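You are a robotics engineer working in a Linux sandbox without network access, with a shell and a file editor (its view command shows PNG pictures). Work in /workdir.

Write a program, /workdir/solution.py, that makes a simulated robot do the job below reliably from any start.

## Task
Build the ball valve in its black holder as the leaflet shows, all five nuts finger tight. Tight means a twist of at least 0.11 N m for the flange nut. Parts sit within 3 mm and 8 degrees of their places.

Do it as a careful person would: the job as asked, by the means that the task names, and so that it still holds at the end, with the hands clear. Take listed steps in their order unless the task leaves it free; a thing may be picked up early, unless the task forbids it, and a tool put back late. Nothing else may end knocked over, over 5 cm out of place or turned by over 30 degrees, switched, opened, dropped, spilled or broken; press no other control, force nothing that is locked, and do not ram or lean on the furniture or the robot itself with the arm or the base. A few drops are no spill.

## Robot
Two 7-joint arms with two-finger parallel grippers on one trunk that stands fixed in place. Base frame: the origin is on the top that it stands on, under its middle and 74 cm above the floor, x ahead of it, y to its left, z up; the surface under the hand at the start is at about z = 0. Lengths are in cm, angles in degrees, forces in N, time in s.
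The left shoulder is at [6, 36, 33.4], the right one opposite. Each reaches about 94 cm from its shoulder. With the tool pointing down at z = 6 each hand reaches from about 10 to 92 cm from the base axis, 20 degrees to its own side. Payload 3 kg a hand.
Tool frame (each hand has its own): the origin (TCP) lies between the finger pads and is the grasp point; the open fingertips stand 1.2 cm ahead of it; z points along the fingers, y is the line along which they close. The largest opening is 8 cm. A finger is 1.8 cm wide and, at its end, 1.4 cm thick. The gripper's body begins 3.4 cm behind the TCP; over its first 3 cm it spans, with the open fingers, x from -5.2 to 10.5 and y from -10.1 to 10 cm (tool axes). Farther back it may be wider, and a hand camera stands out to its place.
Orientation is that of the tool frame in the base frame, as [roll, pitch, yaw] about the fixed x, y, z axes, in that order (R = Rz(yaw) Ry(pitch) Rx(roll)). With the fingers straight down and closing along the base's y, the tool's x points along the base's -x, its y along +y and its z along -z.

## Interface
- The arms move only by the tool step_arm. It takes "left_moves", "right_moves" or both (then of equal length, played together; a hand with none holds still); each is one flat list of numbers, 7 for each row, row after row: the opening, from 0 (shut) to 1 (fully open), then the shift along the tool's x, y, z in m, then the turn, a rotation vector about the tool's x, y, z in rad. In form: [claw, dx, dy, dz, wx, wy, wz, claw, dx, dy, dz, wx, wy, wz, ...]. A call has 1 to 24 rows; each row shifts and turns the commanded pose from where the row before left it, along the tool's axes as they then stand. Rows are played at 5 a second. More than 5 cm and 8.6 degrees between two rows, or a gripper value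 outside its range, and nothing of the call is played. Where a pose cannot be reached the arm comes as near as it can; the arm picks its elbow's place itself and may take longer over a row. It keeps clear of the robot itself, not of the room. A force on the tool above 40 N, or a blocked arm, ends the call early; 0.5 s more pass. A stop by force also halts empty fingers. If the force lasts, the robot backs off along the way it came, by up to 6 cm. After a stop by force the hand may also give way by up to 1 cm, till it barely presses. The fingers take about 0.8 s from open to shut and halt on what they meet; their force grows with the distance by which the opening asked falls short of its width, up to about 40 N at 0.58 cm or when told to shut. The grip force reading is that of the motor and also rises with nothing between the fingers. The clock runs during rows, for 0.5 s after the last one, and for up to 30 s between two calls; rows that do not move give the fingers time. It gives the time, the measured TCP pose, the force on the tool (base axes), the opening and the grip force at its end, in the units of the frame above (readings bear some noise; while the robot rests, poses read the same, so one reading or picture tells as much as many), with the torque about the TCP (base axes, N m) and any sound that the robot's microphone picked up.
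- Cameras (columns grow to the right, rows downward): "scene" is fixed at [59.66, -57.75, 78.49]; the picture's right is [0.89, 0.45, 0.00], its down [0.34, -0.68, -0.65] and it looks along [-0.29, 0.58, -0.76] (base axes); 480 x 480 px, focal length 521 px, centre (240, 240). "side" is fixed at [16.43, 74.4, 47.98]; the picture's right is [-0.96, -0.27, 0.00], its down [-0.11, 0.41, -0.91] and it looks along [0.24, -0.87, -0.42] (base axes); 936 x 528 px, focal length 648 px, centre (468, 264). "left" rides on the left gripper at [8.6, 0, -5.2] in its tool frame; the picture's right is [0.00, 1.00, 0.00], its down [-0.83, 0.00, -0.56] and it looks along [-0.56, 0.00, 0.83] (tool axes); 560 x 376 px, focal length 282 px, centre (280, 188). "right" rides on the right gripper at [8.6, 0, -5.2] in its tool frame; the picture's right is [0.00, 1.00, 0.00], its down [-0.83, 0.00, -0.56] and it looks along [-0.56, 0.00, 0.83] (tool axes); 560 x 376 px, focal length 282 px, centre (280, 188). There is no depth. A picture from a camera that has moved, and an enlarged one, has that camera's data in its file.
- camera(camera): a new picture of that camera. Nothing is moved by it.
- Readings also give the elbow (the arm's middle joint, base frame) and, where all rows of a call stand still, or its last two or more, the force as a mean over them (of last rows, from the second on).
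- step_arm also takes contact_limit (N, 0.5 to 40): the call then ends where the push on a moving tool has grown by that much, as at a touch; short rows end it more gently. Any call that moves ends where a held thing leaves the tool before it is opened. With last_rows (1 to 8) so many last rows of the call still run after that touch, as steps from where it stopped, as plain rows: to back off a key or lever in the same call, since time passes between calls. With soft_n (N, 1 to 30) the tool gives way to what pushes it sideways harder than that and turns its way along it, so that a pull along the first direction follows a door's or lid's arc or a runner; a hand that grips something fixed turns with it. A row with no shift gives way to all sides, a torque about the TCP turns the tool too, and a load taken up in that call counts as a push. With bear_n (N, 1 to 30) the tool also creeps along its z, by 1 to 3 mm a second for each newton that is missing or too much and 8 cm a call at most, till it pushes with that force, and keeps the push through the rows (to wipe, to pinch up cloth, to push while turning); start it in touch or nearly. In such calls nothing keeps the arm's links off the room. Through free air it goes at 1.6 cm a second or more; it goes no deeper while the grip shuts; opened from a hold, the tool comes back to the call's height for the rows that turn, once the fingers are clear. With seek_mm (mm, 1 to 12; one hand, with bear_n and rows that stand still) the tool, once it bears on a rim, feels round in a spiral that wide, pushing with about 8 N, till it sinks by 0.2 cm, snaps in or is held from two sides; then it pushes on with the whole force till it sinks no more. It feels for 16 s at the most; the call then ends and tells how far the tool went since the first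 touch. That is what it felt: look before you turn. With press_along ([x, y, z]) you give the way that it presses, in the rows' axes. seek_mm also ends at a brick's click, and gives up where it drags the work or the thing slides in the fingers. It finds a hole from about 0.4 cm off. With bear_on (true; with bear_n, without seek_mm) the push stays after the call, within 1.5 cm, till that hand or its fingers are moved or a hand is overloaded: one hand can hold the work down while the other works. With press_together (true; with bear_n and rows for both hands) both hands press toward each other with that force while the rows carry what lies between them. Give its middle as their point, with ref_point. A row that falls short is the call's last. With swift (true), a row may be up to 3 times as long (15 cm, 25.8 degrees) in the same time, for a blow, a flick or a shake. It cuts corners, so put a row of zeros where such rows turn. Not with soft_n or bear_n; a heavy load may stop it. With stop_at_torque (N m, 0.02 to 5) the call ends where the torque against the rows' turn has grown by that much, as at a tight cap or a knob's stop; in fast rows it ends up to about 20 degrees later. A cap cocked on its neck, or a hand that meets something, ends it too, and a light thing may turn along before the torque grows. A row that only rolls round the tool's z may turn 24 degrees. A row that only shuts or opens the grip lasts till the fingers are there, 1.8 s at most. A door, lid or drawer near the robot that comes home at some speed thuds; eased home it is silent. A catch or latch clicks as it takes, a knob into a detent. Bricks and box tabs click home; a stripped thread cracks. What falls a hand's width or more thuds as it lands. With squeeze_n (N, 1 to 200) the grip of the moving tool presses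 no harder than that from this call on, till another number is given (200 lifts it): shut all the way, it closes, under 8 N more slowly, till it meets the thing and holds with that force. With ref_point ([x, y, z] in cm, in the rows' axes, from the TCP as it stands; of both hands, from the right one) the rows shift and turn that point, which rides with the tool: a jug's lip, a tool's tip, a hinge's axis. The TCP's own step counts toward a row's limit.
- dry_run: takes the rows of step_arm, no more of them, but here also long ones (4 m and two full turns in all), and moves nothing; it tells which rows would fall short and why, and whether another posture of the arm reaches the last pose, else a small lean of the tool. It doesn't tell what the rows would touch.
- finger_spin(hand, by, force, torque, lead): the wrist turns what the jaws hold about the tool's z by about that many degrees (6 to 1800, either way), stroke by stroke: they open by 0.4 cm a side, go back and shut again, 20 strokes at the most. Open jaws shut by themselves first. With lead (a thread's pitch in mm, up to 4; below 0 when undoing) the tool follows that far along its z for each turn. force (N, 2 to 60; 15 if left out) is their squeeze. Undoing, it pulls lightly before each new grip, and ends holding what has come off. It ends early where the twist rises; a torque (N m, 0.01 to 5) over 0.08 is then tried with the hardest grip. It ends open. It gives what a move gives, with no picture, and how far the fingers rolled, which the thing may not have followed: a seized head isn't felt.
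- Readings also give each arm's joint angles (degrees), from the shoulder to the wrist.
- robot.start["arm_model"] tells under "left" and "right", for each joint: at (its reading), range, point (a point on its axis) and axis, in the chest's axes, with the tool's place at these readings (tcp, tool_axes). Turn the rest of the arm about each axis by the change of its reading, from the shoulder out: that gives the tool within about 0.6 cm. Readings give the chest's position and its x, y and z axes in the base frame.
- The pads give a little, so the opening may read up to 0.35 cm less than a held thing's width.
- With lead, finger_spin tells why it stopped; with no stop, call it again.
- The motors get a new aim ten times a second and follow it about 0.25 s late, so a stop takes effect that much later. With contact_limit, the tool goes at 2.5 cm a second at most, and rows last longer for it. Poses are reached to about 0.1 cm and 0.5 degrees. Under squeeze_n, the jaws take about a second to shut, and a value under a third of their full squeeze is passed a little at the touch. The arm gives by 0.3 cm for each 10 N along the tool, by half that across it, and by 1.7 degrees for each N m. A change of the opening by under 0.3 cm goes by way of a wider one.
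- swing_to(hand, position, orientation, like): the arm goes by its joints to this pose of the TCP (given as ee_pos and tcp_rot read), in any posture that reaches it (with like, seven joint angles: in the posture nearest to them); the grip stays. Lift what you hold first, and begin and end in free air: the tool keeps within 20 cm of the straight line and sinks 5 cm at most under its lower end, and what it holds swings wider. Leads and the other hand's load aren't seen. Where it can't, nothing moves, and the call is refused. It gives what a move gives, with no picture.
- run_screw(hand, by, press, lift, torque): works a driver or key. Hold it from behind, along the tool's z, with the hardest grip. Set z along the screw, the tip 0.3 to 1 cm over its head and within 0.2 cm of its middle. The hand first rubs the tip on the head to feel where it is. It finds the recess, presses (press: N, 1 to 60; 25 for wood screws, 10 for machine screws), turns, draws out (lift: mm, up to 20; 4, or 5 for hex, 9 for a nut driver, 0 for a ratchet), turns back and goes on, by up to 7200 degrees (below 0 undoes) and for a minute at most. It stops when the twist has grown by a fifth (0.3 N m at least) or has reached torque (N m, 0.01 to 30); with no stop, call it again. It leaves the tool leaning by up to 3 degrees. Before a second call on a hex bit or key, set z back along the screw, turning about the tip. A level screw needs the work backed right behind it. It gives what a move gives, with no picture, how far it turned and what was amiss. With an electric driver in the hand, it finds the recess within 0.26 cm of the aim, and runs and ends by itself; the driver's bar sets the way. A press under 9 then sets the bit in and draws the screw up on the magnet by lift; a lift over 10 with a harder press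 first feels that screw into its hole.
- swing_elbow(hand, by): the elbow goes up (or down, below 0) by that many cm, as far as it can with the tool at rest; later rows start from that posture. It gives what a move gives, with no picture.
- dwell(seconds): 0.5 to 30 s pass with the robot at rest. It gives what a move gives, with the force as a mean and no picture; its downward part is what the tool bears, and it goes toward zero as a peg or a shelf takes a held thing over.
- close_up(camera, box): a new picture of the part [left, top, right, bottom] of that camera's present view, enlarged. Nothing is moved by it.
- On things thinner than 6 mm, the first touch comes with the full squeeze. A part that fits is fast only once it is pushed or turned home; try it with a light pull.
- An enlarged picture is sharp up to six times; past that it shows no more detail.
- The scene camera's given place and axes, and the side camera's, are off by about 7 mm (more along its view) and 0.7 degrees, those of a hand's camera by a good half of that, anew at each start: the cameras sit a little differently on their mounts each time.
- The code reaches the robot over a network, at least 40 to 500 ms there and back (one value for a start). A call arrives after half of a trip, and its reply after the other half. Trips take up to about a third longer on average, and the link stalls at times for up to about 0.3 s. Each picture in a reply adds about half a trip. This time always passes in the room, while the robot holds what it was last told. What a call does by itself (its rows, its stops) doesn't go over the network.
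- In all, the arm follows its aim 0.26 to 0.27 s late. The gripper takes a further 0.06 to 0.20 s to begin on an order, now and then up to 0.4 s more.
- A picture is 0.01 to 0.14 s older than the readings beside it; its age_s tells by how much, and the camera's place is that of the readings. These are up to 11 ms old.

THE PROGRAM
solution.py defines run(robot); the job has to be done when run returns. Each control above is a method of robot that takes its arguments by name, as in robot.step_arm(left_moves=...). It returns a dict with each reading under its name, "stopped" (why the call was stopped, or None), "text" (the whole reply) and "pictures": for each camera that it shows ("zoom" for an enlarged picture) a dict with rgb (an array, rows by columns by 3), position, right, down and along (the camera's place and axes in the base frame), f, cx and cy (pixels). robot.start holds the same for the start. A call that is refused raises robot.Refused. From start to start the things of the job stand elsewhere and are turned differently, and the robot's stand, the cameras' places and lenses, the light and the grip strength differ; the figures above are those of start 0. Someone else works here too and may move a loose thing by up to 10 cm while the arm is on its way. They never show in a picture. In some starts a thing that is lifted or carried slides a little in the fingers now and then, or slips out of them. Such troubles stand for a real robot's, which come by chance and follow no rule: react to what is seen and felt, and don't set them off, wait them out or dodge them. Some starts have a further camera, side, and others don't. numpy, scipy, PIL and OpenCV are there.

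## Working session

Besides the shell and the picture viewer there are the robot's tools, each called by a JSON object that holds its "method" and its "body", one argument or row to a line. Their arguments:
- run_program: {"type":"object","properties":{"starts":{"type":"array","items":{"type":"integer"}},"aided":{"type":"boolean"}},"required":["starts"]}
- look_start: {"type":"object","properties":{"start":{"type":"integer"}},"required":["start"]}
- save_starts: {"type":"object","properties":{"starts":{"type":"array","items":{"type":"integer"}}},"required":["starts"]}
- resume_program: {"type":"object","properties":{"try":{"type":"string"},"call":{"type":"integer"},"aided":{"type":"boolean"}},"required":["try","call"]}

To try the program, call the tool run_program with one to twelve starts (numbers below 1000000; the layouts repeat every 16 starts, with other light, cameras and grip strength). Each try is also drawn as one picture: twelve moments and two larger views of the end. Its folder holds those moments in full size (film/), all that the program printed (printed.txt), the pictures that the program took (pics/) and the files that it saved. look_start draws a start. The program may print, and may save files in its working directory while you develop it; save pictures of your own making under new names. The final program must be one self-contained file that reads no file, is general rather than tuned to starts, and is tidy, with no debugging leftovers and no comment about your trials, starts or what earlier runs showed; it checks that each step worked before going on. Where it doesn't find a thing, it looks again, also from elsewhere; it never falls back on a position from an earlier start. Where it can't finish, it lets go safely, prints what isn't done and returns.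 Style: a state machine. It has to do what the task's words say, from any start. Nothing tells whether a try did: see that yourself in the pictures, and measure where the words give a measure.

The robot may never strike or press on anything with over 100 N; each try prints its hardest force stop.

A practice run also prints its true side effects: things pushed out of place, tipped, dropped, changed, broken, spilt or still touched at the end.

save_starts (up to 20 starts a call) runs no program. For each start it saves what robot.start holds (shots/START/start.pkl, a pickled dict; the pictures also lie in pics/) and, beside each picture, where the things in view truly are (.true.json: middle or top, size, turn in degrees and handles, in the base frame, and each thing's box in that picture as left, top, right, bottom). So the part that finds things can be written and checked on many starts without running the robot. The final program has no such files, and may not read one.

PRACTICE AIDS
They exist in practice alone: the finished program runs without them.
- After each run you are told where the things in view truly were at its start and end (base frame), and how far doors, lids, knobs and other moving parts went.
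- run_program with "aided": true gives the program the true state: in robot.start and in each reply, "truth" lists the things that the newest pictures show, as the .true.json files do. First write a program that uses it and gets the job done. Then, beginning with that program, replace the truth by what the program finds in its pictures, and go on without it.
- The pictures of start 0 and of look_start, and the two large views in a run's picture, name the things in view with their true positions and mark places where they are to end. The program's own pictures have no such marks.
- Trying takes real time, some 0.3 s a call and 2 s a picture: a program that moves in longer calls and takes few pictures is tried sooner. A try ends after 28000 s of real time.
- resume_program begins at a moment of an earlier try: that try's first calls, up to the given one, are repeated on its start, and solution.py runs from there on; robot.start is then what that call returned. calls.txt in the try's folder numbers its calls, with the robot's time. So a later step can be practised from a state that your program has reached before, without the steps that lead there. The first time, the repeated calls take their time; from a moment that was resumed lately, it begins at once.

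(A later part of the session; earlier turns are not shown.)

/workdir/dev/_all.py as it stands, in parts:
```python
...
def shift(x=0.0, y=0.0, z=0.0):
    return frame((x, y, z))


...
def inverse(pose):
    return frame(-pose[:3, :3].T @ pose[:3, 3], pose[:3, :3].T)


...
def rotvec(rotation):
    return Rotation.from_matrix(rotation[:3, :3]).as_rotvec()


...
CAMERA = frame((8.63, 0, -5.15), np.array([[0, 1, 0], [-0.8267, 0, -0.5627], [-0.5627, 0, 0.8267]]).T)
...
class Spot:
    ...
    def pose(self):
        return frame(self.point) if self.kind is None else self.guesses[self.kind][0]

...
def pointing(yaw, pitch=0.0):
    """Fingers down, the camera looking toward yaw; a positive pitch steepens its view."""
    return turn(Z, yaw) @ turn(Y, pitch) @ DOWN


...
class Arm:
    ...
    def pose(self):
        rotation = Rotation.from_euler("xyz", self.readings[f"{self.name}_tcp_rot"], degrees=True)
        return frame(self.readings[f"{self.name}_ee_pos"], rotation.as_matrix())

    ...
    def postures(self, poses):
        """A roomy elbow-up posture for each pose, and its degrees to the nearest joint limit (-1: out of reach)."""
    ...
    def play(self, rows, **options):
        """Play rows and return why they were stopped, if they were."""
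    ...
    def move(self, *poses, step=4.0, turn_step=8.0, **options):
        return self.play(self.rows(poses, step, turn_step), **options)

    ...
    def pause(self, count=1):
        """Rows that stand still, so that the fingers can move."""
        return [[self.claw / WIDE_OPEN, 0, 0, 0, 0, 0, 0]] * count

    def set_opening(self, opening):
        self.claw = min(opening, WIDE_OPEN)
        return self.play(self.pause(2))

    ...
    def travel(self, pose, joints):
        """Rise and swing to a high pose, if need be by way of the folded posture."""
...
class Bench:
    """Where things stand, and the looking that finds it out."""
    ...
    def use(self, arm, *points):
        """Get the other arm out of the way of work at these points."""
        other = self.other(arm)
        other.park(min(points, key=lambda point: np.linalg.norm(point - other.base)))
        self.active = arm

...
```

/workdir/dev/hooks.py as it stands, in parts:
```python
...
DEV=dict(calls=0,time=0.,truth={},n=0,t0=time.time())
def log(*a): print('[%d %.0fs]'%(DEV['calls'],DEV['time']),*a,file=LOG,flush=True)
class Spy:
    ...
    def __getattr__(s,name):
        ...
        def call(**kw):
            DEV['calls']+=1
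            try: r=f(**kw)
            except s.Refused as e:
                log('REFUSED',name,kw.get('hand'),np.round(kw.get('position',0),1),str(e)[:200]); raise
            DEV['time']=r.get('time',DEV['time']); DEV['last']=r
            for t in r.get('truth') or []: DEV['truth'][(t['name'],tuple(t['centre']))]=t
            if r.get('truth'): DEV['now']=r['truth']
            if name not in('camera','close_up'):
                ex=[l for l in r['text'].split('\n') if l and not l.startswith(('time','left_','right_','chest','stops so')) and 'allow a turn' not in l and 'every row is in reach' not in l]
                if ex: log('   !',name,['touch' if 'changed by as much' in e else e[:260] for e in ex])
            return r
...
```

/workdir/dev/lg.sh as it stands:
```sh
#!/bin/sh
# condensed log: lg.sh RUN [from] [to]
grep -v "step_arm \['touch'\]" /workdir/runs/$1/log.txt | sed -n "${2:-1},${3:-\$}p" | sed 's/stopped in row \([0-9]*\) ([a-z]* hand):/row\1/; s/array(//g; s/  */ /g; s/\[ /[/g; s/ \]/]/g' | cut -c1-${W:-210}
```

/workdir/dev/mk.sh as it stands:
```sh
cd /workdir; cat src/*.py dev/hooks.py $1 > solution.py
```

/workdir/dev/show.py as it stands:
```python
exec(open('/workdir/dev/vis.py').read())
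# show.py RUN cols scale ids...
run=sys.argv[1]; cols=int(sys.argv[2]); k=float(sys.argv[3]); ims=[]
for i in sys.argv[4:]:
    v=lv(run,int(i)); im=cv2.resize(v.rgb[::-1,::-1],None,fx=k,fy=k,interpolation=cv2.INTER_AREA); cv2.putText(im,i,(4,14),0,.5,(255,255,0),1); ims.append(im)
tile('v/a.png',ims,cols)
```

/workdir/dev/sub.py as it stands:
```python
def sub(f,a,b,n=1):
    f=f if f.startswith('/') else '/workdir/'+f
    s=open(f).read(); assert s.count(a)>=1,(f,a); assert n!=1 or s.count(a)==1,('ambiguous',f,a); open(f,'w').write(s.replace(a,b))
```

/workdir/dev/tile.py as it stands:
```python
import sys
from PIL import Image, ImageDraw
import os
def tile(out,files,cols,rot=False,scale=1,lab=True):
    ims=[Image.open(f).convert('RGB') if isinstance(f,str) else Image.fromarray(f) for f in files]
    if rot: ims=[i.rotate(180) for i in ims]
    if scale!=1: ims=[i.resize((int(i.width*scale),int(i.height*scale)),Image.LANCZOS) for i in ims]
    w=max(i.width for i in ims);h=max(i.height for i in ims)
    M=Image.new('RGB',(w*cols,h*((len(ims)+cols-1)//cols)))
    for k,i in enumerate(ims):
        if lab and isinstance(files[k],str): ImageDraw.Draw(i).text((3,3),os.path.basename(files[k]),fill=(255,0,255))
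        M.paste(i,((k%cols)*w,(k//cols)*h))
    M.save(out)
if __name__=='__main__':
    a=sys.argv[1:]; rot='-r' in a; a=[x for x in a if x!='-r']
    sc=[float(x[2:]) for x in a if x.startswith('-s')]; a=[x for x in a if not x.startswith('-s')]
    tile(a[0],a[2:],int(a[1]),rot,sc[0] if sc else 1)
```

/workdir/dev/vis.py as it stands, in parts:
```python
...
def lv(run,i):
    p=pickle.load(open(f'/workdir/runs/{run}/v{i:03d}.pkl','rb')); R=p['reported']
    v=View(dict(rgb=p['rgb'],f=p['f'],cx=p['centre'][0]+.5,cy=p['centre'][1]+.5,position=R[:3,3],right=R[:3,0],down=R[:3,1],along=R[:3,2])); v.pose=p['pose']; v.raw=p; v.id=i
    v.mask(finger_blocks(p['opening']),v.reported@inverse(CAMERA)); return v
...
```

View /workdir/v/a.png

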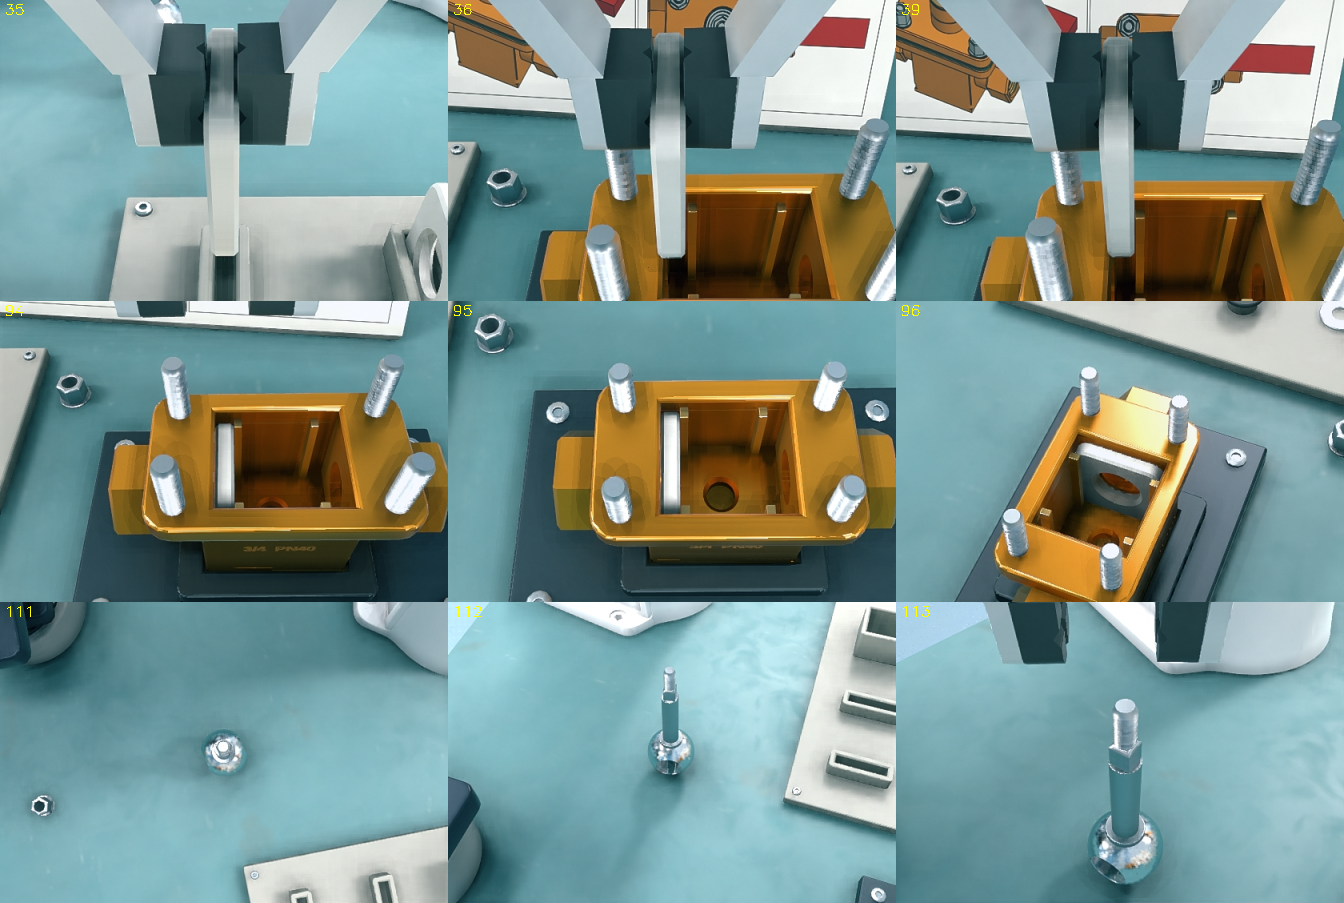

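```bash
cd /workdir && dev/lg.sh 015_start8 | awk -F'[][ ]' '$2>=518 && $2<=585' | head -36
```

```text
[518 832s] held v136 merit 1.48 moved [-0.05 0.02 -0.09] rot [-0.2 -0.1 0.] focus [-0.19 0.02 7.75] open 0.78 | truth [[-0.2, 0. , 4.4])]
[518 832s] CARRY ball cpu 113 real 1132
[521 837s] held v137 merit 1.59 moved [0.05 0.01 0.06] rot [0. 0.5 0.1] focus [-0.15 0.02 7.82] open 0.78 | truth [[-0.2, -0. , 4.4])]
[521 837s] INSERT ball cpu 113 real 1137
[524 847s] down stopped in row 12 (right hand) h 0.03 err [0.18 0.09 0.] F [0.4, 0.2, -1.8] T [-0.01, 0.02, -0.01]
[525 848s] CHECK ball cpu 113 real 1146
[529 851s] placed [138, 139] [-0.04 0.04 3.99] yaw -0.6 tilt 0.3 h -0.01 merit 1.45 | ball [-0. 0.1 7.4] y0 t0
[529 851s] TICK_OFF ball cpu 113 real 1149
[529 851s] FIND thrust washer cpu 113 real 1149
[536 861s] examine thrust washer True [140, 141] [-16.49 0.99 1.71] yaw 90.1 tilt 3.5 {'thrust': 1.18} | thrust [-16.5 1. 1.8] y0 t0
[536 861s] PICK thrust washer cpu 114 real 1156
[539 866s] approach 6 #0 right cost 1.3 lean 3 yaw -150 lift 0.00 w 2.20
[543 871s] gripped 2.14 refit [-0.02 0.01 -0.02] F [-0.8, -0.7, 0.2]
[546 874s] held v143 merit 1.01 moved [-0.02 -0.03 -0.04] rot [0.7 0.7 -0.] focus [-0.18 -0.03 0.64] open 2.14 | truth [[-0. , -0. , 0.6])]
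[546 874s] CARRY thrust washer cpu 114 real 1166
[549 878s] held v144 merit 1.06 moved [-0.01 0.01 0.01] rot [0.5 0.1 -0.] focus [-0.2 -0.02 0.65] open 2.14 | truth [[-0.1, -0. , 0.6])]
[549 878s] INSERT thrust washer cpu 115 real 1171
[550 878s] stem [145] top [-0.07 0.07 13.15] yaw -0.4 | ball [-0. 0.1 7.4] y0 t0
[553 888s] down None h 3.24 err [-0.04 0.02 -0.04] F [0.3, -0.8, 0.6] T [-0.04, 0.04, 0.02]
[554 889s] CHECK thrust washer cpu 115 real 1181
[558 891s] stem [146, 147] top [-0.06 0.05 13.15] yaw 0.2 | ball [-0. 0.1 7.4] y0 t0
[558 891s] placed [146, 147] [-0.05 0.03 5.99] yaw 0.0 tilt 3.4 h -0.01 merit 0.55 | thrust [-0. 0. 6.] y11 t0
[561 895s] placed [146, 147, 148] [-0.04 0.03 5.99] yaw 0.1 tilt 4.7 h -0.01 merit 0.53 | thrust [-0. 0. 6.] y11 t0
[563 899s] placed [146, 147, 148, 149] [-0.04 0.02 5.97] yaw 0.1 tilt 4.1 h -0.03 merit 0.56 | thrust [-0. 0. 6.] y11 t0
[569 912s] survey ([36., 1., 6.]),) gask1.16(-27,3) bonn0.88(19,-28) nut1.16(2,-20) nut1.25(26,-7) pack1.04(17,18) leve1.17(29,-2) nut1.07(38,-3) glan1.12(23,4) gask0.99(-25,4) nut1.21(-10,8) nut1.04(17,-2) nut
[569 912s] TROUBLE it is not in its place
[569 912s] RECOVER thrust washer cpu 120 real 1204
[569 912s] FIND thrust washer cpu 120 real 1204
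```

```bash
cd /workdir && python3 dev/show.py 015_start8 3 .8 142 143 144 145 146 147 148 149 137
```

```text
(no output)
```

View /workdir/v/a.png

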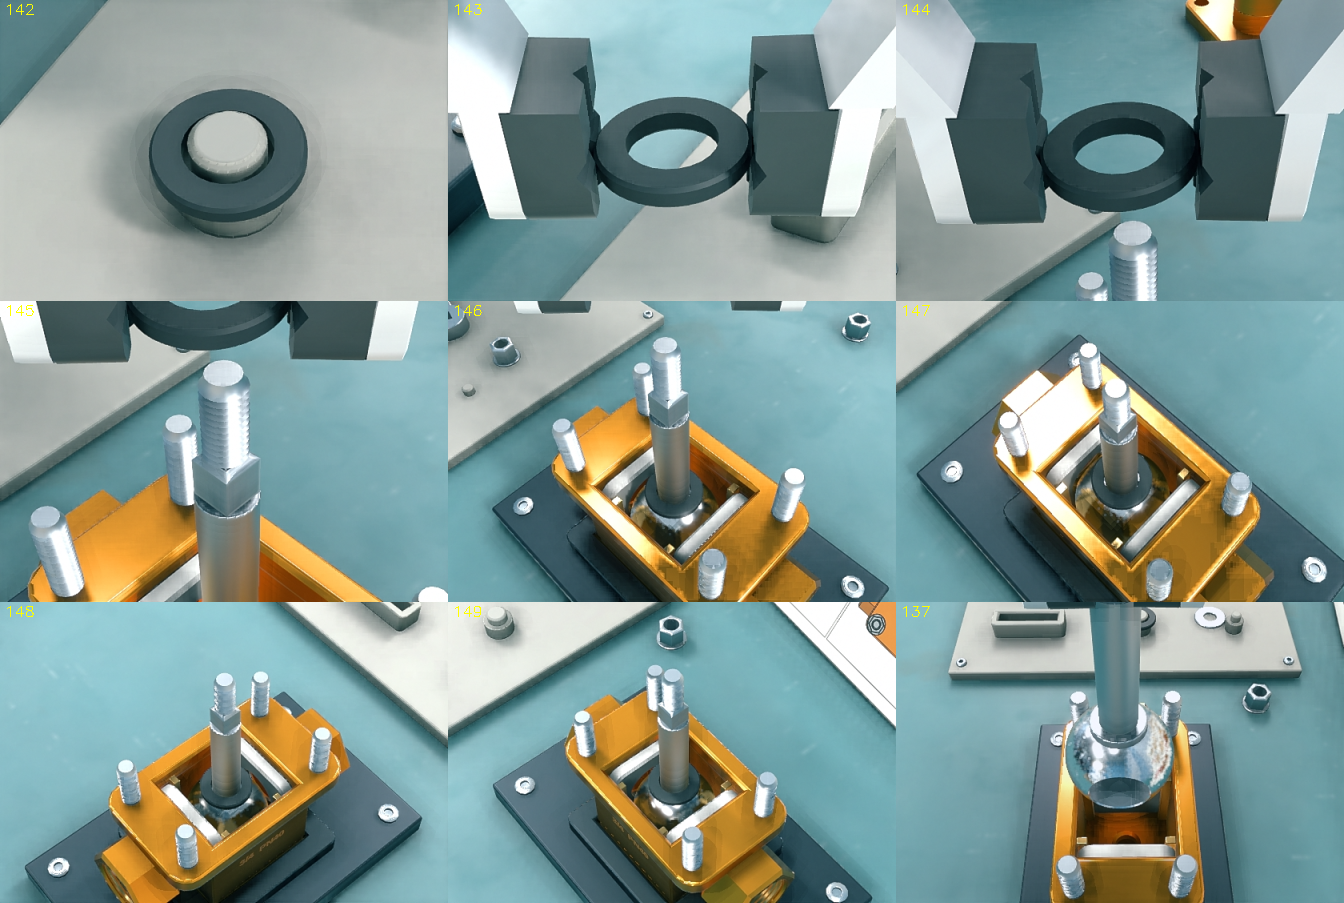

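```bash
cd /workdir && cat > dev/t1.py <<'E'
exec(open('/workdir/dev/vis.py').read())
for i in list(range(30,40))+list(range(133,148)):
    v=lv('015_start8',i); d=inverse(v.raw['tool'])@v.reported@inverse(CAMERA); print(i,v.raw['call'],d[:3,3].round(3),np.degrees(rotvec(d)).round(2),v.raw['tool'][:3,3])
E
python3 dev/t1.py; sed -n 536,554p runs/015_start8/calls.txt; grep -rn "stops so" runs/011_start0/*.txt | head -2; ls runs/015_start8 | grep -v "^v[0-9]\|^ck" 
```

```text
30 86 [ 0.004 -0.016 -0.023] [-0.05  0.03  0.05] [18.27 13.25 33.01]
31 93 [ 0.019 -0.009 -0.048] [-0.    0.06  0.08] [20.51 -0.93 32.98]
32 97 [ 0.038  0.029 -0.033] [-0.16  0.1   0.11] [31.25  2.09 32.99]
33 99 [-0.007 -0.003 -0.053] [-0.07  0.03  0.06] [44.96 19.21 33.02]
34 103 [-0.03   0.005 -0.015] [-0.04  0.02  0.01] [29.32 17.26  9.28]
35 109 [ 0.002 -0.017 -0.045] [-0.09  0.04  0.01] [29.6  17.64  9.06]
36 115 [0.037 0.01  0.03 ] [0.11 0.08 0.05] [35.78  2.94 11.45]
37 119 [ 0.029 -0.016 -0.01 ] [0.09 0.09 0.05] [35.88  2.8  10.93]
38 123 [ 0.033  0.01  -0.041] [0.06 0.03 0.04] [35.89  3.03 10.77]
39 127 [-0.003 -0.032 -0.024] [0.08 0.01 0.06] [35.99  2.92 10.85]
133 506 [ 0.036  0.006 -0.059] [-0.04  0.12  0.1 ] [ 58.34 -30.95  32.96]
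134 508 [ 0.027 -0.002 -0.054] [ 0.04 -0.05  0.16] [ 45.15 -42.35  32.98]
135 512 [ 0.048  0.019 -0.071] [ 0.09  0.07 -0.  ] [ 58.97 -33.89  14.78]
136 518 [-0.024  0.009 -0.091] [0.08 0.01 0.03] [ 58.58 -34.17  14.83]
137 521 [ 0.006  0.013 -0.021] [0.03 0.08 0.05] [35.77  0.66 17.91]
138 527 [-0.009 -0.002 -0.016] [0.03 0.08 0.08] [36.03  0.89 17.92]
139 529 [ 0.002 -0.005  0.036] [-0.06  0.19 -0.01] [35.89  1.02 27.99]
140 534 [ 0.006 -0.012 -0.018] [0.03 0.03 0.08] [36.96  1.19 32.99]
141 536 [ 0.001 -0.004 -0.019] [-0.05  0.02  0.09] [53.31 17.43 32.98]
142 540 [-0.046  0.017 -0.019] [-0.04 -0.05 -0.  ] [36.86 17.43  6.98]
143 546 [ 0.01  -0.022 -0.042] [-0.08  0.05  0.09] [37.04 17.62  6.88]
144 549 [ 0.014 -0.006 -0.041] [-0.05 -0.01  0.08] [36.31  1.11 15.26]
145 550 [ 0.013  0.007 -0.042] [-0.06 -0.02  0.09] [36.31  1.11 15.26]
146 556 [-0.03  -0.029 -0.056] [ 0.   -0.04  0.01] [36.19  1.15 15.99]
147 558 [ 0.012 -0.016 -0.019] [-0.08 -0.05  0.  ] [36.19  1.25 25.78]
536 864.0 s swing_to
537 864.2 s dry_run
538 866.2 s step_arm
539 866.4 s close_up
540 867.7 s step_arm
541 870.0 s step_arm
542 871.4 s step_arm
543 872.9 s step_arm
544 873.7 s step_arm
545 873.8 s close_up
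546 874.1 s dry_run
547 878.3 s step_arm
548 878.4 s close_up
549 878.6 s close_up
550 879.8 s step_arm
551 885.2 s step_arm
552 887.5 s step_arm
553 888.7 s step_arm
554 889.8 s step_arm
calls.txt
film
film.png
log.txt
pics
printed.txt
solution.py
```

```bash
cd /workdir && PYTHONPATH=dev python3 - <<'E'
from sub import sub
sub('dev/hooks.py','''                log('REFUSED',''','''                DEV['calls']-=1; log('REFUSED',''')
E
cat > dev/e5.py <<'E'
def run(robot):
    b=Bench(Spy(robot),[]); A=b.arms[1]; b.use(A,np.array([36,0,0.])); rng=np.random.default_rng(1)
    def e(): return (A.pose[:3,3]-A.aim[:3,3]).round(2)
    def r(): return np.degrees(rotvec(A.pose@inverse(A.aim))).round(1)
    for k in range(7):
        T=shift(rng.uniform(28,42),rng.uniform(-25,0),45)@pointing(rng.uniform(-90,90),rng.uniform(-10,10))
        J,m=A.postures(T[None]); A.travel(T,J[0]); out=[('swing',e())]
        A.move(shift(z=-22)@A.aim); out.append(('long',e(),r()))
        A.play(A.pause(4)); out.append(('wait',e()))
        A.move(shift(z=-3)@A.aim,step=1.5); out.append(('3',e()))
        A.move(shift(z=-1)@A.aim,step=.2,contact_limit=5); out.append(('1slow',e(),r()))
        for i in range(4): A.move(shift(z=-.15)@A.aim); out.append(('.15',e()))
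        A.move(shift(z=-3)@A.aim,step=.15,contact_limit=5); out.append(('3slow',e()))
        A.set_opening(3 if k%2 else 6); out.append(('open',e()))
        A.move(shift(z=1)@A.aim,step=.5); out.append(('up1',e()))
        log(' '.join(' '.join(str(x).replace('  ',' ').replace('0.','.') for x in o) for o in out))
E
sh dev/mk.sh dev/e5.py
```

```text
(no output)
```

{"method": "run_program", "body": {
  "starts": [0,5]
}}

```text
start 0: the program ran to its end; ended at 146 s after 92 calls; force stops 0; side effects: none; picture: runs/016_start0/film.png
truly, at the start (base frame, cm): valve seat middle [29.5, 17.5, 2.7], turned -90.0 degrees; valve seat middle [29.5, 24.0, 2.7], turned -90.0 degrees; valve ball middle [22.2, 5.1, 5.8], turned 38.0 degrees; thrust washer middle [37.0, 17.5, 1.8], turned -90.0 degrees; bonnet gasket middle [41.9, 25.3, 1.5], turned -91.0 degrees; valve bonnet middle [9.1, -20.8, 1.6], turned -77.0 degrees; packing ring middle [45.0, 2.1, 0.4], turned -151.0 degrees; gland bush middle [16.8, -23.5, 0.6], turned -166.0 degrees; valve lever middle [36.1, -20.2, 1.6], turned -101.0 degrees; steel washer middle [43.5, 17.5, 1.7], turned -90.0 degrees; flange nut middle [18.3, -0.9, 0.6], turned -80.0 degrees; flange nut middle [35.0, -9.3, 0.6], turned 123.0 degrees; flange nut middle [62.0, -22.3, 0.6], turned -164.0 degrees; flange nut middle [44.1, -5.6, 0.6], turned -36.0 degrees; flange nut middle [39.2, -35.1, 1.4], turned -19.0 degrees; leaflet middle [62.1, 5.6, 13.3], turned -96.0 degrees
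truly, at the end (base frame, cm): valve seat middle [29.5, 17.5, 2.7], turned -90.0 degrees; valve seat middle [29.5, 24.0, 2.7], turned -90.0 degrees; valve ball middle [22.2, 5.1, 5.8], turned 38.0 degrees; thrust washer middle [37.0, 17.5, 1.8], turned -90.0 degrees; bonnet gasket middle [41.9, 25.3, 1.5], turned -91.0 degrees; valve bonnet middle [9.1, -20.8, 1.6], turned -77.0 degrees; packing ring middle [45.0, 2.1, 0.4], turned -151.0 degrees; gland bush middle [16.8, -23.5, 0.6], turned -166.0 degrees; valve lever middle [36.1, -20.2, 1.6], turned -101.0 degrees; steel washer middle [43.5, 17.5, 1.7], turned -90.0 degrees; flange nut middle [18.3, -0.9, 0.6], turned -80.0 degrees; flange nut middle [35.0, -9.3, 0.6], turned 123.0 degrees; flange nut middle [62.0, -22.3, 0.6], turned -164.0 degrees; flange nut middle [44.1, -5.6, 0.6], turned -36.0 degrees; flange nut middle [39.2, -35.1, 1.4], turned -19.0 degrees; ball valve housing middle [36.0, 1.0, 5.0], turned -90.0 degrees

start 5: the program ran to its end; ended at 140 s after 93 calls; force stops 0; side effects: none; picture: runs/016_start5/film.png
truly, at the start (base frame, cm): valve seat middle [29.5, 27.5, 2.7], turned -90.0 degrees; valve seat middle [29.5, 34.0, 2.7], turned -90.0 degrees; valve ball middle [29.4, 45.9, 6.6], turned -176.0 degrees; thrust washer middle [37.0, 27.5, 1.8], turned -90.0 degrees; bonnet gasket middle [40.5, 37.3, 1.8], turned -65.0 degrees; valve bonnet middle [22.0, 19.5, 2.0], turned 75.0 degrees; packing ring middle [44.6, 3.0, 0.4], turned 111.0 degrees; gland bush middle [21.6, -19.6, 0.6], turned -174.0 degrees; valve lever middle [33.4, -18.5, 1.3], turned -63.0 degrees; steel washer middle [43.2, 29.2, 0.9], turned -97.0 degrees; flange nut middle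 [36.2, -0.2, 0.8], turned -3.0 degrees; flange nut middle [52.7, -13.1, 0.6], turned -124.0 degrees; flange nut middle [27.7, -7.1, 1.4], turned 33.0 degrees; flange nut middle [26.5, 8.1, 0.6], turned -134.0 degrees; flange nut middle [49.3, -14.4, 0.8], turned 168.0 degrees; leaflet middle [59.4, 12.4, 13.3], turned -91.0 degrees
truly, at the end (base frame, cm): valve seat middle [29.5, 27.5, 2.7], turned -90.0 degrees; valve seat middle [29.5, 34.0, 2.7], turned -90.0 degrees; valve ball middle [29.4, 45.9, 6.6], turned -176.0 degrees; thrust washer middle [37.0, 27.5, 1.8], turned -90.0 degrees; bonnet gasket middle [40.5, 37.3, 1.8], turned -65.0 degrees; valve bonnet middle [22.0, 19.5, 2.0], turned 75.0 degrees; packing ring middle [44.6, 3.0, 0.4], turned 111.0 degrees; gland bush middle [21.6, -19.6, 0.6], turned -174.0 degrees; valve lever middle [33.4, -18.5, 1.3], turned -63.0 degrees; steel washer middle [43.2, 29.2, 0.9], turned -97.0 degrees; flange nut middle [36.2, -0.2, 0.8], turned -3.0 degrees; flange nut middle [52.7, -13.1, 0.6], turned -124.0 degrees; flange nut middle [27.7, -7.1, 1.4], turned 33.0 degrees; flange nut middle [26.5, 8.1, 0.6], turned -134.0 degrees; flange nut middle [49.3, -14.4, 0.8], turned 168.0 degrees; ball valve housing middle [36.0, 11.0, 5.0], turned -90.0 degrees
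```

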